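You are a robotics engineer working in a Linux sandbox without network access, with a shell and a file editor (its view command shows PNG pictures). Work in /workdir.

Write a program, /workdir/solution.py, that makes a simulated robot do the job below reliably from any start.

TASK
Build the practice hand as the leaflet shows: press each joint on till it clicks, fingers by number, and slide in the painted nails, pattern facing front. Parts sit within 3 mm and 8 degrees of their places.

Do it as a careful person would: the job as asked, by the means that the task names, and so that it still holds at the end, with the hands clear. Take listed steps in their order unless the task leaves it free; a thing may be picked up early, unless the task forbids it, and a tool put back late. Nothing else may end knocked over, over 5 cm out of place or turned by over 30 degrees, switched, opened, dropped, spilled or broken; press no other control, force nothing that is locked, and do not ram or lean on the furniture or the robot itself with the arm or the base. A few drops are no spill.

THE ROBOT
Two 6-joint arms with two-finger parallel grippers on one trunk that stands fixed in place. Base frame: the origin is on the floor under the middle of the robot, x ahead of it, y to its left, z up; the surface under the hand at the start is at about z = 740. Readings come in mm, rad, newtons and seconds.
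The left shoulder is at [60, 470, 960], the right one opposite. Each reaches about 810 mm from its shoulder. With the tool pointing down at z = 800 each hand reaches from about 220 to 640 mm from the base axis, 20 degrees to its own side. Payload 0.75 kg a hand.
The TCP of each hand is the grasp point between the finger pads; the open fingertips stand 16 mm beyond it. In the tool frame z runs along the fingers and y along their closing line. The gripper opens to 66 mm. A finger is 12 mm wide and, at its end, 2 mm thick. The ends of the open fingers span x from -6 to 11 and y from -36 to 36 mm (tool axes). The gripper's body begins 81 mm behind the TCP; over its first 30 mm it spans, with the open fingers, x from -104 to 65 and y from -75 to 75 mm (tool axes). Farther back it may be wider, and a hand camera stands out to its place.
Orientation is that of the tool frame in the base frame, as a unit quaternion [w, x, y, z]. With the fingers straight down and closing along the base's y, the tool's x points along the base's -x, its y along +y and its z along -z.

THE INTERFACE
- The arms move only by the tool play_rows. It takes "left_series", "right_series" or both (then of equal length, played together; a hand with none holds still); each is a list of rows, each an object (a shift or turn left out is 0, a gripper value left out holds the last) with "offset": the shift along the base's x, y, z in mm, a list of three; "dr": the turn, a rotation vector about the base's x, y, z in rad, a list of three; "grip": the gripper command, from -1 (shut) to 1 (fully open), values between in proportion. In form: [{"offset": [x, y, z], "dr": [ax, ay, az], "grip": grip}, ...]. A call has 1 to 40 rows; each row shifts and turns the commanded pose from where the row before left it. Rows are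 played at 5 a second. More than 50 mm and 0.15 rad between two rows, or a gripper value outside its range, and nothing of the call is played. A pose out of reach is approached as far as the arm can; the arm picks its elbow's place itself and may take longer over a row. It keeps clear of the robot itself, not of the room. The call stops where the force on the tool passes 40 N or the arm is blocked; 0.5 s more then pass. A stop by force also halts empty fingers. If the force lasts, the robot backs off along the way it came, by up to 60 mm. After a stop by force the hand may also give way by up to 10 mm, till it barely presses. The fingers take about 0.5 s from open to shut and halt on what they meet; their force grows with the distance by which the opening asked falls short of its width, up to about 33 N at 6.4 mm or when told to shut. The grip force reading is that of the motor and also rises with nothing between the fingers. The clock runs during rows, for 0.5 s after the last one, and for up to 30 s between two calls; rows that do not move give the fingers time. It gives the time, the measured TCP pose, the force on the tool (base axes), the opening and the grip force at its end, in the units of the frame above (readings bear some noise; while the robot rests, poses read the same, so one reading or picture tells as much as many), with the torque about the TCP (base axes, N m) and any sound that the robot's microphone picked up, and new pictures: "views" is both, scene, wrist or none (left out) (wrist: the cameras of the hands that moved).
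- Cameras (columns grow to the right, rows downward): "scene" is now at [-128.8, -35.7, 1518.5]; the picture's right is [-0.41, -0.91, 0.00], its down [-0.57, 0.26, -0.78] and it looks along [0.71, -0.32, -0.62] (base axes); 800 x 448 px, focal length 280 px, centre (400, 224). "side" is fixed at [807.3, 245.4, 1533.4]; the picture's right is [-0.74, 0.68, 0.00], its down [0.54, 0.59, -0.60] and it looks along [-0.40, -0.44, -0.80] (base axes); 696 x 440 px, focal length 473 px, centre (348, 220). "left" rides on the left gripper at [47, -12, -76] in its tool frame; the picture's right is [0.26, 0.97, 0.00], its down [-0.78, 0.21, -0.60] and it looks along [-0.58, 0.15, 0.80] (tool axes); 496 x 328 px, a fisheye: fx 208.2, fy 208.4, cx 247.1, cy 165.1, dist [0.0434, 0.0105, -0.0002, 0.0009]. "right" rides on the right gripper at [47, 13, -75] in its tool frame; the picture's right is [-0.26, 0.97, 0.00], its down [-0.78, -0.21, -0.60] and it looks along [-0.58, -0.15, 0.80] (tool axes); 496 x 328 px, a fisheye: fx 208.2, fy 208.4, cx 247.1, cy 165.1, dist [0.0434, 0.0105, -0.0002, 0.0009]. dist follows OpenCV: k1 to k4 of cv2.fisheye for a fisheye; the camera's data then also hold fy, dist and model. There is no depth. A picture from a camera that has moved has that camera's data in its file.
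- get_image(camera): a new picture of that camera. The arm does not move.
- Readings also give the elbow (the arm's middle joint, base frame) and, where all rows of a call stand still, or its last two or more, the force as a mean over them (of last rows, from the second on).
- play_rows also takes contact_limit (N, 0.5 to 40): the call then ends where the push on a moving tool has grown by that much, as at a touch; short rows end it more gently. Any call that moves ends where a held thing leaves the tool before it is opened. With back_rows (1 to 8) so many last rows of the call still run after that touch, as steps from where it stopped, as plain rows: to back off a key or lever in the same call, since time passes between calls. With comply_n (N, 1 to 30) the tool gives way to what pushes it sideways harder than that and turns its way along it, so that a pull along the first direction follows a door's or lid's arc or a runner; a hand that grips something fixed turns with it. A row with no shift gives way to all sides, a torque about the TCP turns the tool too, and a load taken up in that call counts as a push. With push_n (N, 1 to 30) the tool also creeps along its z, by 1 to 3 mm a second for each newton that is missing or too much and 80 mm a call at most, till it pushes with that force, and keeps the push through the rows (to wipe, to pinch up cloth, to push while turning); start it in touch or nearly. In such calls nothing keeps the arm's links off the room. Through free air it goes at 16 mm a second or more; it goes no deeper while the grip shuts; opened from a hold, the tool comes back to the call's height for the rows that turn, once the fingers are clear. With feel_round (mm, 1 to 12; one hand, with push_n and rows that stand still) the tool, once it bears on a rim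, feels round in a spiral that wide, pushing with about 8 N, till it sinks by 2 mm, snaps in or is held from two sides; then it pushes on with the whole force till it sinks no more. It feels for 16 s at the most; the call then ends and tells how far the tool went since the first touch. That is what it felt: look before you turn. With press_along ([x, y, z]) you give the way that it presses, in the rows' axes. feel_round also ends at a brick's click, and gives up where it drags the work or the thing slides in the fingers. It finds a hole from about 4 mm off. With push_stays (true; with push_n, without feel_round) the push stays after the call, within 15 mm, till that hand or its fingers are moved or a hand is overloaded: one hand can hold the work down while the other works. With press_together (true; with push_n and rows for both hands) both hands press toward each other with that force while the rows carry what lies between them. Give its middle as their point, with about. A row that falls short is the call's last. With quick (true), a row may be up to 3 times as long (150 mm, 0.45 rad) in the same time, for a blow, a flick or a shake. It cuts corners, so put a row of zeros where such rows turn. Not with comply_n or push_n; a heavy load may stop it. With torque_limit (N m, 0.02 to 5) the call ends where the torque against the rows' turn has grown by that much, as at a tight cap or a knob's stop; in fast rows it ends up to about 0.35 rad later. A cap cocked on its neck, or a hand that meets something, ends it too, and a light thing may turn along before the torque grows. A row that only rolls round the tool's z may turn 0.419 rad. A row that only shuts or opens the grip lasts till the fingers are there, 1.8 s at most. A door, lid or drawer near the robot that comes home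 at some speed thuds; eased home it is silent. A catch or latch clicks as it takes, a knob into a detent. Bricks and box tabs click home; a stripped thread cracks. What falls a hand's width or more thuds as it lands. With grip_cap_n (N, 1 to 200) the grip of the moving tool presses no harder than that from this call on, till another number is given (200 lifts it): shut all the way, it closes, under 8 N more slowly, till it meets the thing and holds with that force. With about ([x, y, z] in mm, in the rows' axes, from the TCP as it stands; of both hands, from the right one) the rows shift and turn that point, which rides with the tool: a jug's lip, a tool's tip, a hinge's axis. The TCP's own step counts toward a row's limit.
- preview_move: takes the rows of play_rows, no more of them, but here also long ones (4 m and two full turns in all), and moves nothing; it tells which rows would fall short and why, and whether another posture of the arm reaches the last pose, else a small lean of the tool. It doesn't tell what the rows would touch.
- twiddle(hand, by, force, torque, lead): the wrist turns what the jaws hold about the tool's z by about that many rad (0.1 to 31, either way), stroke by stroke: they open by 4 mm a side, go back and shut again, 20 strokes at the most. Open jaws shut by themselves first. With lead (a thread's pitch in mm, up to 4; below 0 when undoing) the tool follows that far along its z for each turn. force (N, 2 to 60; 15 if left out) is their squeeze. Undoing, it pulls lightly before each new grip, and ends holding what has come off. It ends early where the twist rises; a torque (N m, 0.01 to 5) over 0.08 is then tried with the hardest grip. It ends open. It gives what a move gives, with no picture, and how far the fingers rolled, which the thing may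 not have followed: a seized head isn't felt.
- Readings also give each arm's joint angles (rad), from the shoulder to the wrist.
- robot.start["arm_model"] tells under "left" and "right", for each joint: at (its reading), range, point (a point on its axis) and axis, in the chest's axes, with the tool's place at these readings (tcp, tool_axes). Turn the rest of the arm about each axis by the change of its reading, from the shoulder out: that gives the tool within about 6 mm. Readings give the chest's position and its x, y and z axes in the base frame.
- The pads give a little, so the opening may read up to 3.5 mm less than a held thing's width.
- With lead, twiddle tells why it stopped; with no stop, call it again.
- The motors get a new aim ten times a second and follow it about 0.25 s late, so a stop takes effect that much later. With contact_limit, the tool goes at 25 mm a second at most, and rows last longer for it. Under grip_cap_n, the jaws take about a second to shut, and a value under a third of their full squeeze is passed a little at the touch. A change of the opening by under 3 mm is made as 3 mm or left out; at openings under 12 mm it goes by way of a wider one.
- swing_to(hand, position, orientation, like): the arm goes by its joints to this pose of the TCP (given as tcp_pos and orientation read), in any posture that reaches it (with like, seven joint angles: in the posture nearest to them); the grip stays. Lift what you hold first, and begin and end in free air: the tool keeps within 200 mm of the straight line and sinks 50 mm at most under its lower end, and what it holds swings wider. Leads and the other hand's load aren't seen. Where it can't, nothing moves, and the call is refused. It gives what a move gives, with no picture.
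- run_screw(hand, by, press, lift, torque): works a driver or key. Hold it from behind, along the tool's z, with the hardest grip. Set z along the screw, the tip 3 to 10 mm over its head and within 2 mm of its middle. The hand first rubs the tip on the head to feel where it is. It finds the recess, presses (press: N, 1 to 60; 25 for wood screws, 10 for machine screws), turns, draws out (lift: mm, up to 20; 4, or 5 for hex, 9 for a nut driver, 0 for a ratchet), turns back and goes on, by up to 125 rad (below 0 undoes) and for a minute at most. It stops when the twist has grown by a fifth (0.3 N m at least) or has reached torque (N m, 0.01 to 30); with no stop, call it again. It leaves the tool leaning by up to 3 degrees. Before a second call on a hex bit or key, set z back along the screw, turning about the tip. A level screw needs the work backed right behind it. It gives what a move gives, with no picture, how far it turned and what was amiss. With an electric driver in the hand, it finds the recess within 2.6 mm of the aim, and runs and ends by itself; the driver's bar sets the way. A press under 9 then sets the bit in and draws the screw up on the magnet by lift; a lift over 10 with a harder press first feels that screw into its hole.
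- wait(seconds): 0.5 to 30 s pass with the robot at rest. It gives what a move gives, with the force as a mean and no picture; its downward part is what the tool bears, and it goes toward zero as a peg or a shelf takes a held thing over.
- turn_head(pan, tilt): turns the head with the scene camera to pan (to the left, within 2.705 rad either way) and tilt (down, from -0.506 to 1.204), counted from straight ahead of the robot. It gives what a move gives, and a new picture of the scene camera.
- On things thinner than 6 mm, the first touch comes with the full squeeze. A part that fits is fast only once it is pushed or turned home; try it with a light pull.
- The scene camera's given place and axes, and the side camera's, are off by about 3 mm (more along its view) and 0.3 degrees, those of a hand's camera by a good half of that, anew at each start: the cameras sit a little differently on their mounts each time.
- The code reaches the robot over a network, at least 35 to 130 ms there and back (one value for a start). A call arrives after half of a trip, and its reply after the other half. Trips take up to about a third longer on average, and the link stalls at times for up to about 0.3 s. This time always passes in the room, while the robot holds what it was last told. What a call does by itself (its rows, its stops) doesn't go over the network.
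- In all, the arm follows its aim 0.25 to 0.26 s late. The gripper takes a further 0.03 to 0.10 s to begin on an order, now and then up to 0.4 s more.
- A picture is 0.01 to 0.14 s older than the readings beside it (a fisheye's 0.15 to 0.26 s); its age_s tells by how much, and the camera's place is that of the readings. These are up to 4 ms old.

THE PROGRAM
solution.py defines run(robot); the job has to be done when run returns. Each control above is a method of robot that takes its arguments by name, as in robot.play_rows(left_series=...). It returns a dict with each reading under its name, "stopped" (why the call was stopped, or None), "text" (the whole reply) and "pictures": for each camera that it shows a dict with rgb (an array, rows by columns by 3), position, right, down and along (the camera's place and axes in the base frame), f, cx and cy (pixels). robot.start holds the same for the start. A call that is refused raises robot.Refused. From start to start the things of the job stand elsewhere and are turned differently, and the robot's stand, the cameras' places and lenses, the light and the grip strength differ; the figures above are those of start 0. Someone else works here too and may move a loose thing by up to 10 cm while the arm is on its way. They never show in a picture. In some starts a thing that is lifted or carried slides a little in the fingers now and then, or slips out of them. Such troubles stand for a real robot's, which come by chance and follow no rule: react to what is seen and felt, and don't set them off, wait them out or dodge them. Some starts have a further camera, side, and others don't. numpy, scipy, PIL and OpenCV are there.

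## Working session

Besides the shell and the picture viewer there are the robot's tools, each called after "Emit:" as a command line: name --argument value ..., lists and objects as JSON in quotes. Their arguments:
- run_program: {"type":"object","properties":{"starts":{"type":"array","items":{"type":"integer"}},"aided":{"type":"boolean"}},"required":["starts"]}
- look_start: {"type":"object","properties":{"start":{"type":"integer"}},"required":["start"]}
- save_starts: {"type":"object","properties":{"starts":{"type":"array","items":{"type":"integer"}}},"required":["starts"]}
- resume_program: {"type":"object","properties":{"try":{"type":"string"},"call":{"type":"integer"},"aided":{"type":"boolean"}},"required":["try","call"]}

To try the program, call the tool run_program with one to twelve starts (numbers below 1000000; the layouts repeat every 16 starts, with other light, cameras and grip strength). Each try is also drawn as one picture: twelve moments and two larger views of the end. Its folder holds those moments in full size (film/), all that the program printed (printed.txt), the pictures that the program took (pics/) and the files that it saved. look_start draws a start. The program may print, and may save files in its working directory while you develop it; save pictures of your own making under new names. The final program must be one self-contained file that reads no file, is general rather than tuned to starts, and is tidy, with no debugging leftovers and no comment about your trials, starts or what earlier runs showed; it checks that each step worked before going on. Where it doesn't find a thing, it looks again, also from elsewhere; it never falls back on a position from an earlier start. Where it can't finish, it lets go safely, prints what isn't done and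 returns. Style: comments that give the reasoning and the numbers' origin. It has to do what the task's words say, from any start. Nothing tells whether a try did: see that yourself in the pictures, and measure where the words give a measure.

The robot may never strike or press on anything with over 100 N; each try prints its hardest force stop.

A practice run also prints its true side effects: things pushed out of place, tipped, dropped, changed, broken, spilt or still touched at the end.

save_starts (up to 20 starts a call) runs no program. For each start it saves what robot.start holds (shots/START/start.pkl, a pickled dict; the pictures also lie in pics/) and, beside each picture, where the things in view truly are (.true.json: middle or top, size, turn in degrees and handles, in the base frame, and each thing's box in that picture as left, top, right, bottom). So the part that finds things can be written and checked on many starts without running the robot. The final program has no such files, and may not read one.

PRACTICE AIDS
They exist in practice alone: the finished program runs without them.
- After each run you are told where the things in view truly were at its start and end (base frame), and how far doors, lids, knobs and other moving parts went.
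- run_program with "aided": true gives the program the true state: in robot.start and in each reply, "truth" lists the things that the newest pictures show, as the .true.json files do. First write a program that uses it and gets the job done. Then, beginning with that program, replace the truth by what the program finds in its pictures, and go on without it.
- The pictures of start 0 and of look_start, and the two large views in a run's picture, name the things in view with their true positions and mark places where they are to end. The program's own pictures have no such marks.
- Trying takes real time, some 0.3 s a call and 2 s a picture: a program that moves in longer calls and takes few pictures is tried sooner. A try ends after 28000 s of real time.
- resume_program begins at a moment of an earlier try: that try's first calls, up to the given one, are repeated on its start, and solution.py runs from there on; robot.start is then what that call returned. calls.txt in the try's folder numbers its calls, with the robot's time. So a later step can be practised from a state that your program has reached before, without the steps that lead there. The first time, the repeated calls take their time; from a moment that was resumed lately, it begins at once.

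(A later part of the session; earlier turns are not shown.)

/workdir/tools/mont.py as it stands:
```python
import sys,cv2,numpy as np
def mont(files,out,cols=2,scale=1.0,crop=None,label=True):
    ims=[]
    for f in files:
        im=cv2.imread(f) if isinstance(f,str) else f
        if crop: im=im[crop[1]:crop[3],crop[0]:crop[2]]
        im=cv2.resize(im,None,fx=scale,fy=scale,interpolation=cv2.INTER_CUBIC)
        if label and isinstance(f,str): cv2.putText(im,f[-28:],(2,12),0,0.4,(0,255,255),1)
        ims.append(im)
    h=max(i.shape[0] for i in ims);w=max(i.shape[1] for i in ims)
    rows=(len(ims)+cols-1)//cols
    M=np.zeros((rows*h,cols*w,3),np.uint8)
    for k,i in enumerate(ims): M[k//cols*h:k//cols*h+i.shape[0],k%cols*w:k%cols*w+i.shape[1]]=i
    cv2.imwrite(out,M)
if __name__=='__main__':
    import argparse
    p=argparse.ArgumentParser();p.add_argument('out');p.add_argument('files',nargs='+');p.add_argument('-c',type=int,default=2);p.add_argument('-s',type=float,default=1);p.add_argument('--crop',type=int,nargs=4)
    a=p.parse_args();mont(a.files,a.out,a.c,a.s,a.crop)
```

```bash
cd /workdir && cat src/i_scout.py src/j_hands.py
```

```text
# ---------------------------------------------------------------- moving about and searching

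PARKED = np.array([0., -0.55, 2.1, 0., 1.4, 0.])    # folded, straight ahead of the shoulder
# Views of the board: a point of it, then azimuth, tilt and roll of the tool. They
# differ in every joint, so that they also calibrate the arms.
TOUR = {'right': ((120, -25, 0, 5, 0), (70, -15, 30, 25, 0), (250, -90, -45, -10, 0), (200, 0, 70, 20, 0),
                  (210, 105, -10, 5, 0), (150, 15, 0, 25, 0), (290, 0, -70, 10, 0), (150, -25, 0, 0, 150),
                  (10, -45, 0, 28, 0)),
        'left': ((-110, -25, 0, 8, 0), (-70, -15, 20, 25, 0), (-150, -25, -55, 10, 0), (-110, -25, 60, 25, 0),
                 (-50, 15, -10, 33, 0), (-130, -60, 0, 5, 140), (0, -15, 20, 38, 0))}
# The same for the table round the board.
OUTSKIRTS = {'right': ((40, -190, 0, -5, 0), (60, -170, 60, 10, 0), (200, -190, -30, -15, 0), (380, -100, -40, -10, 0),
                       (350, -150, 20, -10, 0), (70, 110, 20, 30, 0), (130, 130, -10, 25, 0)),
             'left': ((-40, -190, 0, -5, 0), (-60, -170, 60, 10, 0), (-200, -190, -30, -15, 0), (-300, -60, -30, -5, 0),
                      (-70, 110, 20, 30, 0), (-170, 120, -10, 25, 0))}


def aimed(arm, point, distance, azimuth, tilt, roll=0):
    """Poses of the tool in which its camera has a point in the part of the picture that is free of the jaws."""
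    sight = unit(np.array([-0.3, -0.12 * SIDE[arm.hand], 0.95]))
    camera = arm.mount[:3, 3] + np.multiply.outer(distance, sight)
    return shift(*point) @ leaning(azimuth, tilt, roll) @ shift(*-camera.T)


class Scout(Bench):
    """Moves the hands through free air and finds the kit with their cameras."""

    def go(self, arm, pose, at_least=0.):
        """Goes to over a pose, as near to it as is safe without a look."""
        held = self.held(arm)
        load = apply(held.pose, held.cloud(4)) if held else np.zeros((0, 3))
        up, across = way_to(arm, pose, self.relief([held], self.other(arm)), load, at_least)
        if held or arm.width > OPEN - 5:
            arm.follow(up + across)
        else:
            arm.follow(up)
            arm.follow(across or [arm.q], opening=OPEN)

    def park(self, arm):
        if np.abs(arm.q - PARKED).max() > 0.2:
            self.go(arm, arm.pose_at(PARKED))

    def travel(self, arm, pose, at_least=0.):
        """The other arm first gets out of the way."""
        self.park(self.other(arm))
        self.go(arm, pose, at_least)

    def watch(self, arm, point):
        """Brings the other hand's camera to where it sees a point at right angles to this one's."""
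        watcher = self.other(arm)
        azimuth, tilt, distance = grid(np.arange(-90, 91, 15), (10, 22, 35, 48, 60, 72), (140, 160, 185, 220, 260, 300))
        tools = aimed(watcher, point, distance, azimuth, tilt)
        sights = unit(point - apply_each(tools, watcher.mount[:3, 3]))
        costs = (np.where(spare(watcher.joints_for(tools)) > 0, distance / 60, np.inf) + 2 * np.abs(sights[:, Z] + 0.1)
                 + 4 * (sights @ unit(point - arm.camera.world()[:3, 3])) ** 2)
        relief = self.relief(arm=arm)
        for k in np.argsort(costs)[:np.isfinite(costs).sum()]:
            if relief.gaps(tools[k:k + 1], np.vstack(hand_points(OPEN)), [22])[0, 0] > 14:
                note('watch', describe(tools[k]), distance[k])    # DEV
                return self.go(watcher, tools[k])
        raise Trouble('there is no place to watch from')

    def sight_of(self, arm, point, azimuth, tilt, roll=0, distance=230):
        """Looks at a point from about the given side, counted from the shoulder's; None if the hand can't."""
        side, ahead = SIDE[arm.hand], np.degrees(np.arctan2(*(point - shoulder(arm.hand))[1::-1]))
        aside, steeper, farther = grid(np.arange(-30, 31, 15), np.arange(-20, 41, 5), (0, -30, 40))
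        tools = aimed(arm, point, distance + farther, ahead + side * azimuth + aside, tilt + steeper, side * roll)
        costs = np.abs(aside) / 15 + np.abs(steeper) / 7 + np.abs(farther) / 25
        clear = self.relief().gaps(tools, np.vstack(hand_points(OPEN, True)), [13])[0] > 15
        costs[~clear | (spare(arm.joints_for(tools)) < 0.1)] = np.inf
        for k in np.argsort(costs)[:min(3, np.isfinite(costs).sum())]:
            try:
                self.travel(arm, tools[k])
            except NoWay:
                continue
            return self.sight(self.look(arm, 2), arm.casts)

    def tour(self, stops):
        sights = [self.sight_of(arm, apply(self.board.pose, (x, y, 0)), *angles)
                  for arm in self.arms for x, y, *angles in stops[arm.hand]]
        return [sight for sight in sights if sight]

    def circle(self, point):
        """Sights of the table round a point from four sides."""
        point = np.r_[point[:2], TABLE + 15]
        arms = sorted(self.arms, key=lambda arm: norm(point - shoulder(arm.hand)))
        second = arms[1] if norm(point - shoulder(arms[1].hand)) < 720 else arms[0]
        sights = [self.sight_of(arm, point, *angles) for arm, angles in (
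            (arms[0], (-50, 5)), (arms[0], (0, 25)), (arms[0], (60, 15)), (second, (15, 5)))]
        return [sight for sight in sights if sight]

    def find_missing(self, sights):
        """Large parts first, as they may hide the others."""
        for sight in sights:
            self.check_loose(sight)
        for kinds in (('cuff',), ('palm',), ('finger', 'tip')):
            wanted = [part for part in self.missing if part.kind in kinds]
            if wanted and sights:
                for part in Search(sights, self.board, self.stand, self.parts, wanted[0].paint).find(wanted):
                    note('found', part.name, part.middle(), 'lying' * int(part.lying()))    # DEV
                    self.missing.remove(part)
                    self.parts.append(part)
                    part.shunned = []
        self.lay_floor()

    def search(self):
        """Looks for the missing parts where they were last seen, then all over the board, then round it."""
        sights = []
        for part in list(self.missing):
            if part in self.missing and part.last_seen is not None:
                sights += self.circle(part.last_seen)
                self.find_missing(sights)
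        for stops in (TOUR, OUTSKIRTS):
            if self.missing:
                sights += self.tour(stops)
                self.find_missing(sights)
        for part in self.missing:
            part.last_seen = None

    def survey(self):
        """Finds the board with the head's camera, then the kit and the clutter with those of the hands."""
        for arm in self.arms:
            self.park(arm)
        for pan, tilt in ((-0.1, 0.75), (-0.4, 0.65), (0.2, 0.85)):
            picture = self.robot.turn_head(pan=pan, tilt=tilt)['pictures']['scene']
            view = View(picture, Frame(camera_pose(picture)), [self.board, self.stand])
            self.board_found = find_board(view, self.board, self.stand)
            if self.board_found:
                break
        else:
            raise Trouble('the board was not found')
        self.lay_floor()
        sights = self.tour(TOUR)
        if min(len(arm.sightings) for arm in self.arms) < 4:
            raise Trouble("the hands' cameras don't make out the board")
        for sight in sights:    # the first pictures gain from what later ones showed of the stand
            Fit([sight], [self.board, self.stand], {sight.frame: spread(1.5, 0.5)}, (4, 3, 2))
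        for number, slot in zip(nails_in_rack(sights, self.board), RACK_SLOTS):
            nail = next(part for part in self.missing if part.name == 'nail %d' % number)
            nail.pose = self.board.pose @ shift(*slot)
            self.missing.remove(nail)
            self.parts.append(nail)
        self.find_missing(sights)
        if self.missing:
            sights += self.tour(OUTSKIRTS)
            self.find_missing(sights)
        self.clutter = clutter([self.sight(view, [])] + sights, self.board, self.parts)
        self.lay_floor()


# ---------------------------------------------------------------- taking, putting down and pressing on

LOOKING_HEIGHT = 35.
HARDEST_PUSH = 36    # N; the robot stops a call at 40 N on its reading


class Joint:
    """A part's place in the hand: its seat on an earlier part, and how high over it it starts to slide on."""

    def __init__(self, kind, number, onto, seat, entry):
        self.kind, self.number, self.onto, self.seat, self.entry = kind, number, onto, seat, entry
        self.name = kind + (' %d' % number if number else '')
        self.snaps = kind not in ('cuff', 'nail')
        self.part = None    # once it is on

    def base(self):
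        return self.onto.part if isinstance(self.onto, Joint) else self.onto

    def world(self):
        return (self.base() or self.onto).world() @ self.seat

    def takes(self, part):
        return part.kind == self.kind and part.number in (0, self.number)


class Hands(Scout):
    """What the hands do with one part."""

    def holder(self, part):
        return next((arm for arm in self.arms if part.parent is arm.tool), None)

    def look_for(self, part, arm):
        """Makes sure that nothing near the hand has been moved; fits the part, if one is given, to the picture."""
        view, count = self.look(arm), len(self.parts)
        self.check_loose(self.sight(view, arm.casts))
        if part in self.parts and not self.locate_resting([view], part):
            self.lose(part)
        if len(self.parts) < count:
            raise Trouble('the %s is not where it was' % self.missing[-1].name)

    def pick(self, part, plan):
        for _ in range(3):
            cost, arm, grasp = plan.first_grasp()
            if not np.isfinite(cost):
                raise Trouble('no grasp reaches the %s' % part.name)
            planned = part.world() @ grasp['pose'][0]
            note(part.name, part.middle(), arm.hand, cost, describe(planned), grasp['pose'][0][:3, 3], 'makeshift' * int(grasp['makeshift'][0] > 0))    # DEV
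            part.shunned.append(grasp['pose'][0])    # should it fail, the next try is another
            self.travel(arm, planned, LOOKING_HEIGHT)
            if arm.at((0, 0, 0))[Z] > planned[Z, 3] + LOOKING_HEIGHT + 25:
                self.look_for(None, arm)
                arm.glide(shift(z=LOOKING_HEIGHT + 10) @ planned, opening=grasp['opening'][0])
            self.look_for(part, arm)
            goal = part.world() @ grasp['pose'][0]
            before, now = (holding_cost(arm, pose[None] @ inv(grasp['pose']), grasp, plan.relief)[0, 0] for pose in (planned, goal))
            if now < before + 2.5 and norm(step_between(planned, goal)[3:]) < 0.5:
                break
            note('replan', before, now, step_between(planned, goal))    # DEV
            part.shunned.pop()
        else:
            raise Trouble('the %s looks different from every side' % part.name)
        if now < 1:
            arm.glide(shift(z=14) @ goal, opening=grasp['opening'][0])
            arm.lower((0, 0, 0), goal[:3, 3], 1.5, (0.45, 0.6, 1))
        else:    # little room: the jaws come down in small steps
            arm.glide(shift(z=LOOKING_HEIGHT - 5) @ goal, opening=grasp['opening'][0])
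            self.look_for(part, arm)
            goal = part.world() @ grasp['pose'][0]
            arm.lower((0, 0, 0), goal[:3, 3], 1.5)
        arm.grip(0)
        note('gripped', arm.width, step_between(goal, arm.tool.pose), arm.force)    # DEV
        if not grips(arm, part, grasp):
            arm.grip(grasp['opening'][0])
            raise Trouble('the jaws missed the %s' % part.name)
        part.attach(arm.tool)
        part.grasp = grasp
        # The jaws bring the part to their middle.
        part.pose = shift(y=-apply(part.pose, grasp['pose'][0][:3, 3])[Y]) @ part.pose
        arm.glide(shift(z=22) @ arm.tool.pose)
        self.feel_load(part, arm, True)

    def feel_load(self, part, arm, doubt=False):
        """Looks how the part lies in the jaws; if it has turned or slid, that is its grasp from now on."""
        self.locate_load([self.look(arm)], part, doubt)
        off = untwist(part.pose @ part.grasp['pose'][0])
        note('in hand', off)    # DEV
        if norm(off[:3]) > 4 or norm(off[3:]) > rad(8):
            part.grasp['pose'] = inv(part.pose)
            part.grasp['pressing'] += norm(off[:3]) / 5 + 3 * norm(off[3:]) if norm(off[3:]) < 0.5 else np.inf

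    def put_down(self, part, arm, place):
        self.travel(arm, place @ inv(part.pose), 20)
        self.locate_load([self.look(arm)], part)
        goal = place @ inv(part.pose)
        arm.glide(shift(z=12) @ goal)
        arm.lower((0, 0, 0), goal[:3, 3] - UP, 5, (0.6, 1))
        note('put', step_between(place, part.world()), arm.force, 'at', apply(place, (0, 0, part.trunk / 2)), describe(goal), 'lying' * int(abs(place[2, 2]) < .7))    # DEV
        self.release(part, arm, None)
        part.pose, part.shunned = place, []
        if part.grasp['makeshift'][0]:    # it may have rolled
            self.lose(part)
            self.search()

    def release(self, part, arm, onto):
        part.attach(onto)
        arm.grip(arm.width + JAW_ROOM + 3)
        arm.glide(shift(z=25) @ arm.tool.pose)

    def look_at_joint(self, part, arm, joint, doubt=False):
        """Fits the held part and what it goes onto to the pictures of both hands."""
        watcher = self.other(arm)
        views = [self.look(watcher, 2), self.view(arm)]
        if not self.locate_load(views, part, doubt):
            raise Trouble('the %s is not in the jaws as it was' % part.name)
        free = {arm.tool: spread(1, 0.3), watcher.tool: spread(0.7, 0.25), self.stand: self.stand_may_slide(0.5),
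                part: spread((1.5, 0.5, 1.5), (4, 5, 4), part.pose)}
        if joint.base() is not self.stand:
            free[joint.base()] = spread(0.2, 0.4)
        before = arm.tool.pose    # DEV
        fit = Fit(views, self.landmarks() + [part], free, (6, 4, 3, 2))
        arm.believe()
        self.seen(arm, views, fit, before)    # DEV

    def align(self, part, arm, joint):
        """Brings the held part to just over where it starts to slide on."""
        def over(height):
            # A nail comes down a little in front of its bed, so as not to land on the tip's crown.
            return joint.world() @ shift(0, -1.5 * (part.kind == 'nail'), joint.entry + height)

        self.travel(arm, over(16) @ inv(part.pose))
        self.look(arm, 2)
        arm.glide(over(16) @ inv(part.pose))
        self.watch(arm, over(6)[:3, 3])
        for attempt in range(4):
            self.look_at_joint(part, arm, joint, not attempt)
            miss = step_between(part.world(), over(16))
            note('miss', miss)    # DEV
            if norm(miss[:3]) > 15 or norm(miss[3:]) > rad(25):
                raise Trouble('the %s lies askew in the jaws' % part.name)
            if norm(miss[:3]) < 5 and norm(miss[3:]) < rad(2 + attempt / 3) or attempt == 3:
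                break
            arm.glide(over(16) @ inv(part.pose))
        for attempt in range(3):
            arm.lower(part.pose[:3, 3], over(5.5)[:3, 3])
            self.look_at_joint(part, arm, joint)
            miss = step_between(part.world(), over(5.5))
            note('check', miss)    # DEV
            if norm(miss[:2]) < 1.5 and norm(miss[3:]) < rad(4.5):
                return
            arm.glide(over(16) @ inv(part.pose))
        raise Trouble('the %s does not line up' % part.name)

    def press(self, part, arm, joint):
        """Slides the held part onto its joint and presses it home; tells if it is on."""
        def place():
            return apply(inv(joint.world()), arm.at(part.pose[:3, 3]))

        def down_to(height):
            arm.nudge(apply(joint.world(), (0, 0, height)) - arm.at(part.pose[:3, 3]), part.pose[:3, 3])
            note('to', height, place(), arm.force)    # DEV

        def push(hardest):
            """Pushes harder and harder till the part gives; tells if it did."""
            start = place()[Z]
            for force in range(3, hardest + 1, 3):
                clicked = arm.clicked
                arm.bear(pads, force * way)    # once more after a click, to seat it fully
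                note('bear', force, place(), arm.force, step_between(joint.world(), part.world())[3:] * 57.3)    # DEV
                gave = place()[Z] < start - 3 and not joint.snaps
                if clicked or gave or norm(place()[:2]) > 10:
                    break
            arm.ease(pads)
            note('eased', place(), arm.force)    # DEV
            return gave

        self.align(part, arm, joint)
        # The push has to point into the stand's foot, or the stand tips over its rim.
        pads = apply(part.pose, (0, 0, apply(inv(part.pose), (PAD_MIDDLE, 0, 8))[Z]))
        middle = self.stand.world()[:3, 3]
        outward = (arm.at(pads) - middle) * [1, 1, 0]
        way = unit(middle + outward * min(1, 40 / (norm(outward) + 1e-9)) - arm.at(pads)) if joint.snaps else -UP
        arm.clicked = False
        for height in (3.5, 1.5):
            down_to(joint.entry + height)
        if part.kind == 'nail':    # it is on its bed now, and slides down it into the pocket
            self.look_at_joint(part, arm, joint)
        try:
            arm.brace()
            down_to(joint.entry - 2)
            for _ in range(8):
                was = place()[Z]
                if was < 3:
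                    break
                if was < joint.entry:
                    down_to(max(0, was - (4 if part.kind == 'nail' else 10)))
                if was - place()[Z] < 1.5 and (joint.snaps or not push(3 if part.kind == 'nail' else 9)):
                    break
            push(HARDEST_PUSH if joint.snaps else 3)
        except Stopped:
            pass    # at its force limit the robot backs off by itself
        return arm.clicked if joint.snaps else place()[Z] < 4

    def mount(self, part, arm, joint):
        if not self.press(part, arm, joint):
            self.look_at_joint(part, arm, joint)
            note('no click', untwist(inv(joint.world()) @ part.world()))    # DEV
            if apply(inv(joint.world()), part.world()[:3, 3])[Z] > 3:
                raise Trouble('the %s did not go home' % part.name)
        part.attach(joint.base())
        note('on', joint.name, untwist(inv(joint.seat) @ part.pose))    # DEV
        part.pose, part.fixed, joint.part = joint.seat, True, part
        self.release(part, arm, joint.base())
        self.look(self.other(arm), 3)
```

```bash
cd /workdir && cat src/k_job.py && cat dev/rig.py dev/n.sh dev/build.py dev/ed.py && cat dev/off.py
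```

```text
# ---------------------------------------------------------------- the job

# Places on the bare table between the robot and the board where a part may be put down, best first.
SPOTS = [(x, y) for y in (-60, -160, 40, -260, 140, -360) for x in (390, 345)]


class Job(Hands):
    def __init__(self, robot):
        super().__init__(robot)
        # The leaflet's steps in their order. Seats and entries are measured on the parts.
        cuff = Joint('cuff', 0, self.stand, shift(z=18), 42)
        palm = Joint('palm', 0, self.stand, shift(z=40), 20)
        fingers = {n: Joint('finger', n, palm, shift(*PALM_SEAT[n]), PEG_HEIGHT) for n in COLOUR}
        # Tips and nails go on from the lowest to the highest, so that none is in the jaws' way.
        rising = sorted(COLOUR, key=lambda n: PALM_SEAT[n][Z] + FINGER_LENGTH[n])
        tips = {n: Joint('tip', n, fingers[n], shift(z=FINGER_LENGTH[n]), PEG_HEIGHT) for n in rising}
        nails = [Joint('nail', n, tips[n], shift(0, -4.1, 14), 10) for n in rising]
        self.joints = [cuff, palm, *fingers.values(), *tips.values(), *nails]

    def plan(self, part, joint, due=True):
        relief = self.relief([part])
        if part.kind == 'nail':    # only the rack holds a nail up
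            slots = [self.board.pose @ shift(*slot) for slot in RACK_SLOTS]
            rests = np.reshape([slot @ turn(Z, half) for slot in slots for half in (0, np.pi) if all(
                norm(other.middle() - slot[:3, 3]) > 25 for other in self.parts if other is not part)], (-1, 4, 4))
        else:
            spots = shift(*np.transpose(SPOTS), TABLE)
            spots = spots[relief.gaps(spots, UP[None], [40])[0] > 0][:6]
            rests = np.reshape([spot @ turn(Z, yaw) @ rest for spot in spots for yaw in rad(AROUND)
                                for rest in part.rests()[:3 if part.round else 1]], (-1, 4, 4))
            rests = rests[relief.gaps(rests, part.cloud(8), [15])[0] > -2]
        return Plan(self.arms, part, joint.world(), rests, relief, due)

    def joint_for(self, part):
        return [joint for joint in self.joints if joint.takes(part) and not joint.part][-1]

    def carry(self, part, joint, due=True):
        """Takes a part to its joint, by way of the table if it needs another grasp; unless it is due, only so far."""
        for _ in range(5):
            plan = self.plan(part, joint, due)
            if not self.holder(part):
                self.pick(part, plan)
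            arm = self.holder(part)
            place = plan.destination(arm, part.grasp)
            if place is None:
                raise Trouble('there is no place for the %s' % part.name)
            if place is plan.seat:
                return self.mount(part, arm, joint)
            self.put_down(part, arm, place)
            if not due or part not in self.parts:
                return

    def free(self, part):
        """Moves aside the neighbour that keeps the jaws from a part, if there is one."""
        cost = tightness(self.arms, part, self.relief([part]))
        for other in sorted(self.loose(), key=lambda other: norm(other.middle() - part.middle())):
            if cost > 4 and other is not part and other.kind != 'nail' and norm(other.middle() - part.middle()) < 130:
                eased = tightness(self.arms, part, self.relief([part, other]))
                if eased + tightness(self.arms, other, self.relief([other])) < cost - 2:
                    note('blocker', other.name, cost, eased)    # DEV
                    return self.carry(other, self.joint_for(other), False)

    def fetch_early(self):
        """Puts in front the parts that the hand would have grown over by the time they are due."""
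        for part in self.loose():
            if part.round and norm((part.middle() - self.stand.world()[:3, 3])[:2]) < 170 and not part.fetched:
                earlier = self.joints[:self.joints.index(self.joint_for(part))]
                built = [Frame(joint.world(), None, shapes_of(joint.kind, joint.number)) for joint in earlier]
                gone = [other for other in self.loose() if any(joint.takes(other) for joint in earlier)]
                later = tightness(self.arms, part, self.relief([part] + gone, further=built))
                if later > 2.5 and tightness(self.arms, part, self.relief([part] + gone)) < later - 1:
                    note('early', part.name, later)    # DEV
                    self.free(part)
                    self.carry(part, self.joint_for(part), False)
                    part.fetched = True

    def advance(self, joint):
        """One try at putting on the next part."""
        held = [part for part in self.parts if self.holder(part)]
        for part in held:
            self.carry(part, *((joint,) if joint.takes(part) else (self.joint_for(part), False)))
        if held:
            return
        if any(part.last_seen is not None for part in self.missing) or not any(map(joint.takes, self.loose())):
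            self.search()
        if joint.kind in ('cuff', 'finger'):
            self.fetch_early()
        parts = [part for part in self.loose() if joint.takes(part)]
        if not parts:
            raise Trouble('the %s was not found' % joint.name)
        part = min(parts, key=lambda part: tightness(self.arms, part, self.relief([part]))) if parts[1:] else parts[0]
        self.free(part)
        self.carry(part, joint)

    def recover(self):
        """After trouble: whatever has left the jaws is missing, and the arms find out anew where they are."""
        for arm in self.arms:
            part = self.held(arm)
            arm.grip(0) if part else arm.play(STILL)
            if part and not grips(arm, part, part.grasp):
                self.lose(part)

    def build(self):
        for joint in self.joints:
            for _ in range(8):
                if joint.part:
                    break
                self.checkpoint(joint)    # DEV
                try:
                    self.advance(joint)
                except Trouble as trouble:
                    print('%s: %s' % (joint.name, trouble))
                    note('TROUBLE', str(trouble))    # DEV
                    self.recover()
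            if not joint.part:
                raise Trouble('the %s could not be put on' % joint.name)

    def finish(self):
        for arm in self.arms:
            self.park(arm)
        undone = [joint.name for joint in self.joints if not joint.part]
        print('Not done: ' + ', '.join(undone) if undone else 'The hand is built.')


def run(robot):
    job = Job(robot)
    try:
        job.survey()
        job.build()
    except Trouble as trouble:
        print('Giving up:', trouble)
    job.finish()
from dbg import *
import sol,traceback
KIND={'cuff':'cuff','palm':'palm','fingertip':'tip','finger':'finger','thumb':'finger','nail':'nail'}
def fmt(t):
    if isinstance(t,str): return t
    return str(np.round(np.array(t,float)*([1,1,1,57.3,57.3,57.3] if np.size(t)==6 else 1),1))
def log(*things):
    with open('notes.txt','a') as f: f.write('[%d] '%R[0].n+' '.join(fmt(t) for t in things if not (isinstance(t,str) and not t))+'\n')
R=[None];sol.note=log
class Quiet(Spy):
    def __getattr__(s,k):
        if k.startswith('__'): raise AttributeError(k)
        def f(**kw):
            r=getattr(s._r,k)(**kw);s.n+=1
            ex=[l[:170] for l in r['text'].split('\n') if l and not l.startswith(('left_','right_','time_s','chest','head','left joints','right joints','truth','stops so far','pictures','taken'))]
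            if ex or r.get('stopped'): log('TEXT',str(ex),str(r.get('stopped'))[:40])
            if r.get('truth'): s.truth=r['truth']
            with open('calls.pkl','ab') as g: pickle.dump((s.n,k,kw,{a:b for a,b in r.items() if a not in('pictures','text')}),g)
            return r
        return f
def bname(s,b): return getattr(b,'name','board' if b is s.board else 'stand' if b is s.stand else 'jaw%d'%(1 if b.solids[0].middle[1]>0 else -1))
class Rig(Job):
    def view(s,arm):
        v=super().view(arm);v.file='pics/%03d_%s.png'%(s.robot.n,arm.hand);return v
    def trace(s,tag,V,fitted):
        with open('trace.pkl','ab') as f:
            pickle.dump((s.robot.n,tag,[(getattr(v,'file',None),v.frame.world(),[(bname(s,b),b.world(),b in fitted) for b in v.bodies]) for v in V]),f)
    def seen(s,arm,view,fit,before):
        V=view if isinstance(view,list) else [view];s.trace('look',V,fit.bodies)
        log('   look',arm.hand[0],' '.join('%s %d/%d'%(bname(s,b).replace(' ','')[:7],h,t) for b,h,t in zip(fit.bodies,fit.hits,fit.tried) if t>5),step_between(before,arm.tool.pose),'stand',untwist(s.stand.pose)[[0,1,5]]*[1,1,57.3])
    def located(s,views,part,fits,fit,before):
        s.trace('locate',views,[part])
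        log('   locate',part.name,'%d/%d'%(fit.hits.sum(),fit.tried.sum()),'' if fit.share()>=FOUND else 'FAILED',untwist(inv(before)@part.pose),str([int(f[0]) for f in fits]) if fits[1:] else '')
    def checkpoint(s,joint):
        r=s.robot;s.call=r.n;log('=====',joint.name,'t=%d'%s.arms[0].reply['time_s'])
        bodies=s.parts+s.missing;G=[p.grasps for p in bodies];f=s.floor
        for a in s.arms+[s]: a.robot=None
        for p in bodies: p.grasps=None;p.clouds={}
        s.floor=None;s.board.clouds={};s.stand.clouds={}
        pickle.dump(s,open('s%04d.pkl'%r.n,'wb'));s.floor=f
        for a in s.arms+[s]: a.robot=r
        for p,g in zip(bodies,G): p.grasps=g
def told(s,spot,J): log('   spot',spot,', '.join('%s %d %.2f'%(p.name,m,sh) for m,sh,M,p in J[:3]))
Search.told=told
def load_state(path):
    s=pickle.load(open('/workdir/runs/'+path,'rb'))
    for p in s.parts+s.missing:
        q=Part(p.kind,p.number);p.grasps,p.shapes,p.solids,p.length=q.grasps,q.shapes,q.solids,q.length
        for k,v in vars(q).items(): vars(p).setdefault(k,v)
    s.lay_floor();return s
def resume(robot,path):
    robot=R[0]=Quiet(robot);s=load_state(path);robot.n=s.call
    for a in s.arms+[s]: a.robot=robot
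    for a in s.arms: a.take(robot.start)
    return s
def go(robot,path=None,until=None,most=4):
    t=time.time()
    if path: job=resume(robot,path)
    else: R[0]=Quiet(robot);job=Rig(R[0])
    class Done(Exception): pass
    cp=Rig.checkpoint;count={}
    def checkpoint(s,j):
        cp(s,j);count[j.name]=count.get(j.name,0)+1
        if j.name==until or count[j.name]>most: raise Done
    Rig.checkpoint=checkpoint
    try:
        if not path: job.survey()
        job.build();job.finish()
    except Done: print('stopped early')
    except Exception: print(traceback.format_exc()[-900:])
    print('calls',R[0].n,'real %d s'%(time.time()-t),'cpu %d'%time.process_time())
#!/bin/bash
# n.sh run from to [all]
awk -v a=$2 -v b=$3 -F'[][]' '$2>=a && $2<=b' /workdir/runs/$1/notes.txt | { if [ -z "$4" ]; then grep -v "^\[[0-9]*\]    \(look\|spot\|locate\)" ; else cat; fi; } | sed 's/  */ /g; s/\[ /[/g; s/ \]/]/g' | cut -c1-190
import glob,sys
def source(): return ''.join(open(f).read() for f in sorted(glob.glob('/workdir/src/[a-z]_*.py')))
if __name__=='__main__':
    open('/workdir/dev/sol.py','w').write(source())
def edit(p,*pairs):
    p='/workdir/'+p;s=open(p).read()
    for a,b in zip(pairs[::2],pairs[1::2]):
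        assert a in s,a
        s=s.replace(a,b)
    open(p,'w').write(s)
"""offline access to a run's traces"""
from rig import *
class N: n=0
import collections;CASTS=collections.defaultdict(list)
R[0]=N;sol.note=lambda *a:print(*[fmt(t) for t in a]);Search.told=lambda s,spot,J:print('   spot',spot,', '.join('%s %d %.2f'%(p.name,m,sh) for m,sh,M,p in J[:3]))
def stream(path):
    out=[]
    with open('/workdir/runs/'+path,'rb') as f:
        while True:
            try: out.append(pickle.load(f))
            except EOFError: return out
def body(name,M):
    if name[:3]=='jaw': b=Frame(M,None,jaw_shapes(int(name[3:])))
    elif name in('board','stand'): b=Frame(M,None,{'board':board_shapes,'stand':stand_shapes}[name]())
    else:
        k=name.split();b=Part(k[0],int(k[1]) if k[1:] else 0);b.pose=M
    b.name=name;return b
def views(run,entry):
    B=[body(n,M) for n,M,f in entry[2][0][2]];fitted=[b for b,(n,M,f) in zip(B,entry[2][0][2]) if f]
    V=[]
    for file,cam,_ in entry[2]:
        v=View(pic_file('/workdir/runs/%s/%s'%(run,picname(run,file))),Frame(cam),B);v.file=file;V.append(v)
    return V,fitted
@functools.lru_cache(None)
def picmap(run):
    C=[n for n,k,kw,r in stream(run+'/calls.pkl') if kw.get('views') or k in('turn_head','get_image')]
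    F=sorted((f for f in os.listdir('/workdir/runs/%s/pics'%run) if f.endswith('.png') and f[:4]!='000_'),key=lambda f:int(f.split('_')[0]))
    return dict(zip(C[::-1],F[::-1])) if len(C)<=len(F) else dict(zip(C,F))
def picname(run,file): return 'pics/'+picmap(run)[int(file.split('/')[1].split('_')[0])]
def sights(run,a,b):
    S=[]
    for e in stream(run+'/trace.pkl'):
        if a<=e[0]<=b and e[1]=='look' and len(e[2])==1:
            (v,),_=views(run,e);S.append(Sight(v,v.bodies[:2],v.bodies[-4:],CASTS[v.file[-6:]]));S[-1].file=v.file
    return S
def show(run,calls,out='/workdir/v/a.png',tag=None,scale=2,cols=2,zoom=None):
    I=[]
    for e in stream(run+'/trace.pkl'):
        if e[0] in calls and tag in(None,e[1]):
            V,F=views(run,e)
            for v in V:
                if zoom:
                    u=v.pixels(F[-1].middle()[None] if hasattr(F[-1],'middle') else F[-1].pose[None,:3,3])[0];im=draw(v,F,scale,(u[0]-zoom,u[1]-zoom,u[0]+zoom,u[1]+zoom),2.)
                else: im=draw(v,F,scale)
                cv2.putText(im,'%d %s'%(e[0],e[1]),(2,12),0,.45,(0,255,255),1);I.append(im)
    mont(I,out,cols)
if __name__=='__main__':
    import argparse
    p=argparse.ArgumentParser();p.add_argument('run');p.add_argument('calls',type=int,nargs='+');p.add_argument('-t');p.add_argument('-s',type=float,default=1.5);p.add_argument('-c',type=int,default=2);p.add_argument('-z',type=int)
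    a=p.parse_args();show(a.run,a.calls,tag=a.t,scale=a.s,cols=a.c,zoom=a.z)
```

```bash
cd /workdir && dev/n.sh 038_start4 225 300 | tail -60; echo; dev/n.sh 038_start3 237 262 all | tail -30
```

```text
[225] in hand [1.1 0.1 -0.4 1.1 -2.1 -0.6]
[228] watch az-14 t72 185.0
[231] miss [-1.7 0.1 2.5 0.9 -0. -1.2]
[244] check [-0.9 0.4 -0.1 0.4 0.9 -1.7]
[245] to 12.5 [-0.1 0.1 13.4] [9.5 6.4 -1.9]
[246] to 10.5 [-0.1 0.1 11.] [9.4 5.2 -0.9]
[247] to 7.0 [-0.8 -0.4 7.3] [10.6 6.6 1.8]
[248] to 0.0 [-0.8 -0.1 2.] [7.5 6.2 3.2]
[249] bear 3.0 [-0.7 -0.4 1.8] [1.8 1.9 3.6] [0.3 -0.7 1.1]
[250] bear 6.0 [-0.7 -0.4 1.8] [-1. -0.3 5.3] [0.1 -0.8 1.1]
[251] bear 9.0 [-0.8 -0.3 1.6] [7.1 5.5 11.1] [0.1 -0.8 1.]
[252] bear 12.0 [-0.8 -0.3 1.5] [6.6 5.1 13.6] [0.2 -0.8 1.1]
[253] bear 15.0 [-0.9 -0.4 1.4] [7.8 4.7 17.3] [0.3 -0.6 0.7]
[254] bear 18.0 [-0.8 -0.4 1.3] [0.8 0.8 17.7] [0.3 -0.5 0.7]
[255] bear 21.0 [-0.9 -0.4 1.3] [10.3 6.3 21.] [0.5 -0.4 0.6]
[256] TEXT ['heard: snap'] None
[256] bear 24.0 [-1.1 0. 0.] [1.8 2.1 23.9] [0.7 -0.4 0.7]
[257] bear 27.0 [-1.1 -0. -0.1] [4.1 2.4 27.4] [0.6 -0.4 0.4]
[258] eased [-0.4 -0.6 0.5] [7. 3.6 1.8]
[258] on finger 2 [-0.4 -0.6 0.5 0.6 -0.5 1.2]
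[261] ===== finger 3 t=503
[261] finger 3 [455.6 -316.3 756.5] right 2.8 az70 t47H [0. 5.3 53.8]
[269] gripped 16.8 [0.4 -0. -0.2 -0.2 0.2 0.3] [-3.4 -1.5 2.9]
[271] in hand [1. 0.8 -0.9 0.2 -1.3 -0.7]
[276] put [-0.8 0.1 0.3 -0.3 0.2 -0.5] [-4.2 -2.1 3.4] at [390. -60. 766.2] az89 t46
[278] finger 3 [390. -60. 766.2] right 0.0 az-15 t30 [-0.5 0.1 20.1]
[289] gripped 16.8 [0.3 -0.9 -0.7 0.2 -0.6 0.3] [-0.4 0.9 1.2]
[291] in hand [0.1 0.5 -1.3 1.2 -0.8 -0.]
[292] TEXT ['right hand out of reach, approached as far as the arm can: row 15 (row 15: the arm is stretched; short by 14.0 mm and 0.087 rad)'] None
[292] TROUBLE the right hand was stopped: out of reach
[294] ===== finger 3 t=582
[294] TROUBLE there is no clear way for the right hand
[296] ===== finger 3 t=585
[296] TROUBLE there is no clear way for the right hand
[298] ===== finger 3 t=588

[237] look r board 60/60 palm 121/122 finger1 11/17 [-0. -0. -0.3 -0. 0.1 0.1] stand [0.2 -1.3 -0.4]
[237] ===== finger 2 t=486
[237] finger 2 [481.1 -159.4 769.8] right 0.8 az90 t45 [1.1 -0. 28.]
[241] look r board 114/121 stand 39/53 palm 73/92 finger1 7/16 [0.6 0.3 0.1 -0. 0. 0.] stand [0.1 -1.1 -0.3]
[241] locate finger 2 67/74 [-0. -0.3 -0.1 -0.3 -0.1 -2.6] [79, 39, 21, 10, 18, 27, 20, 16, 27, 16]
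[243] look r board 89/94 stand 32/39 palm 26/43 finger1 7/17 [-0.1 -0.3 -0. 0. -0. 0.1] stand [-0.2 -0.8 -0.3]
[243] locate finger 2 63/72 [0. -0.1 -0. -0.1 -0.1 -0.9] [72, 37, 14, 13, 11, 31, 22, 9, 19, 25]
[254] gripped 15.9 [1.2 0.1 0.2 -0.3 0.3 1.7] [-5. -2.3 2.5]
[256] look r board 67/76 stand 25/25 [-0.3 0.5 0.2 -0.3 -0.1 0.1] stand [-0.5 -0.7 -0.4]
[256] locate finger 2 7/13 FAILED [-0. -0.1 0.7 0. -0.6 -0.1] [10, -7, 6, 3, -3, 5, 5, -4, -12, -10]
[256] locate finger 2 19/23 [8.5 0.3 2.9 2.5 -33.8 0.7] [12, -1, 8, 7, 3, 15, 5]
[256] in hand [-4.1 0.8 6.1 2.3 33.5 -1.]
[256] TROUBLE there is no place for the finger 2
[258] ===== finger 2 t=528
[258] TROUBLE there is no place for the finger 2
[260] ===== finger 2 t=534
[260] TROUBLE there is no place for the finger 2
[262] ===== finger 2 t=540
```

```bash
cd /workdir && cat dev/t30.py; cat dev/dbg.py | head -60
```

```text
"""kinematic dry run of the planner on the true layouts"""
from t17 import *
import io,contextlib
class Kin:
    def __init__(s,st):
        s.start=pickle.load(open(f'/workdir/shots/{st}/start.pkl','rb'));s.r={k:v for k,v in s.start.items() if k!='pictures'};s.n=0;s.rows=0;s.hold=18;s.minspare=9
        s.M={h:forward(h,np.delete(s.r[h+'_joint angles'],2)) for h in SIDE}
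    def play_rows(s,views=None,**kw):
        (k,rows),=kw.items();h=k.split('_')[0];M=s.M[h];s.n+=1;s.rows+=len(rows)
        reach=lambda M:norm((M[:3,3]-shoulder(h))[:2])
        for r in rows:
            six=np.r_[r.get('offset',[0,0,0]),r.get('dr',[0,0,0])]
            assert norm(six[:3])<=50 and norm(six[3:])<=.15,six
            N=stepped(M,six);N[2,3]-=.038*(reach(N)-reach(M));M=N
            if 'grip' in r: s.r[h+'_gripper_width']=33*(r['grip']+1) or s.hold
            s.minspare=min(s.minspare,spare(inverse(h,M)))
        s.M[h]=M;q=inverse(h,M);x,y,z,w=Rotation.from_matrix(M[:3,:3]).as_quat()
        s.r.update({h+'_tcp_pos':M[:3,3].copy(),h+'_orientation':[w,x,y,z],h+'_joint angles':np.insert(q,2,0),'text':'','stopped':None});return dict(s.r)
class Dry(Job):
    def look(s,*a): pass
    def view(s,*a): pass
    def sight(s,*a): pass
    def check_loose(s,*a): pass
    def look_for(s,part,arm): s.robot.hold=18 if part.round else None
    def locate_load(s,*a): return True
    def look_at_joint(s,*a): pass
    def search(s):
        s.parts+=s.missing;s.missing=[]
    def press(s,part,arm,joint):
        s.align(part,arm,joint);arm.glide(joint.world()@inv(part.pose));s.txt.append('> '+describe(arm.tool.pose));return True
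    def pick(s,part,plan):
        c,arm,g=plan.first_grasp();s.robot.hold=g['width'][0];s.look_for=lambda *a:0
        s.txt.append('| %s@%d,%d %.1f %s %s%s'%(part.name,*part.middle()[:2],c,arm.hand[0],describe(part.world()@g['pose'][0]),'*'*int(g['makeshift'][0]>0)));super().pick(part,plan)
    def checkpoint(s,j):
        t=' '.join(s.txt)
        if t and (s.loud or t.count('|')>2 or '*' in t or 'blocker' in t or 'early' in t): print('  ',t,'%.0fs'%(time.time()-s.t))
        s.txt=[];s.t=time.time()
sol.BAND[:]=1e-5
def dry(st,loud=False,change=None):
    r=Kin(st);w=Dry(r);w.txt=[];w.loud=loud;w.t=t=time.time()
    sol.note=lambda *a:w.txt.append(str(a)) if a[0] in('early','blocker') or loud and a[0]=='watch' else 0
    w.board.pose=shift(543,-98 if st==0 else -48,748)@turn(Z,rad(-90));w.board_found=True;w.parts=true_parts(st);w.missing=[]
    for k in range(5-sum(p.kind=='tip' for p in w.parts)):
        p=Part('tip');p.pose=shift(511+30*k,-372,750)@turn(Z,rad(59))@turn(X,rad(90))@shift(z=-18);w.parts.append(p)
    for n,c in zip((4,3,1,5,2),RACK_SLOTS):
        if not any(p.name=='nail %d'%n for p in w.parts): p=Part('nail',n);p.pose=w.board.pose@shift(*c);w.parts.append(p)
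    if change: change(w)
    w.clutter=np.where((PL[:,0]>555)&(PL[:,1]<-405),810,740.);w.lay_floor();print('== start',st,len(w.parts))
    try:
        for a in w.arms: w.park(a)
        w.build()
    except Trouble as e: print('GIVE UP',e)
    w.checkpoint(0);w.finish();print('   calls',r.n,'rows',r.rows,'spare %.2f'%r.minspare,'%.0fs'%(time.time()-t))
if __name__=='__main__':
    for a in sys.argv[1:]: dry(abs(int(a)),a[0]=='+')
import sys,pickle,time,json,os,glob
sys.path.insert(0,'/workdir/dev');sys.path.insert(0,'/workdir/tools')
from sol import *
import sol
from mont import mont
np.set_printoptions(precision=2,suppress=True,linewidth=220)
class Spy:
    def __init__(s,robot): s._r=robot;s.start=robot.start;s.Refused=robot.Refused;s.n=0;s.log=[];s.truth=None;s.t=0
    def __getattr__(s,k):
        if k.startswith('__'): raise AttributeError(k)
        def f(**kw):
            t=time.time();r=getattr(s._r,k)(**kw);s.n+=1;s.t+=time.time()-t
            ex=[l for l in r['text'].split('\n') if l and not l.startswith(('left_','right_','time_s','chest','head','left joints','right joints','truth','stops so far'))]
            ex=[l[:110] for l in ex if not l.startswith('pictures')]
            if ex or r.get('stopped'): print(f'   [{s.n}] TEXT',ex)
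            if r.get('truth'): s.truth=r['truth']
            s.log.append((s.n,k,kw,{a:b for a,b in r.items() if a!='pictures'}));return r
        return f
def draw(view,bodies,scale=2,box=None,gap=3.):
    im=cv2.resize((255*(view.image[:,:,::-1]/255)**.8).astype(np.uint8),None,fx=scale,fy=scale,interpolation=cv2.INTER_CUBIC)
    S=view.outline(bodies,gap) if bodies else None
    if S:
        off,w=view.find_edges(S,2)
        for u,o,ww in zip(S['pixel'],off,w):
            col=(0,255,0) if abs(o)<.6 and ww>0 else (0,0,255) if ww>0 else (255,100,0)
            cv2.circle(im,tuple(np.round(((u+.5)*scale-.5)*4).astype(int)),3 if scale<4 else 5,col,-1,cv2.LINE_AA,2)
    if box is not None:
        p=int(200*scale);im=np.pad(im,((p,p),(p,p),(0,0)));b=[int(x*scale)+p for x in box];im=im[b[1]:b[3],b[0]:b[2]]
    return np.ascontiguousarray(im[::-1,::-1]) if view.fisheye is not None else im
def truth_of(start):
    th={}
    for f in glob.glob(f'/workdir/shots/{start%16}/pics/*.true.json'):
        for t in json.load(open(f))['things']: th[(t['name'],tuple(t['centre']))]=t
    return list(th.values())
def pic_file(path):
    p=json.load(open(path[:-4]+'.json'));p={k:(np.array(v) if isinstance(v,list) else v) for k,v in p.items()};p['rgb']=cv2.imread(path)[:,:,::-1].copy();return p
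```

```bash
cd /workdir && python dev/off.py 038_start3 256 -t locate -s 1.5 -c 2
```

```text
(no output)
```

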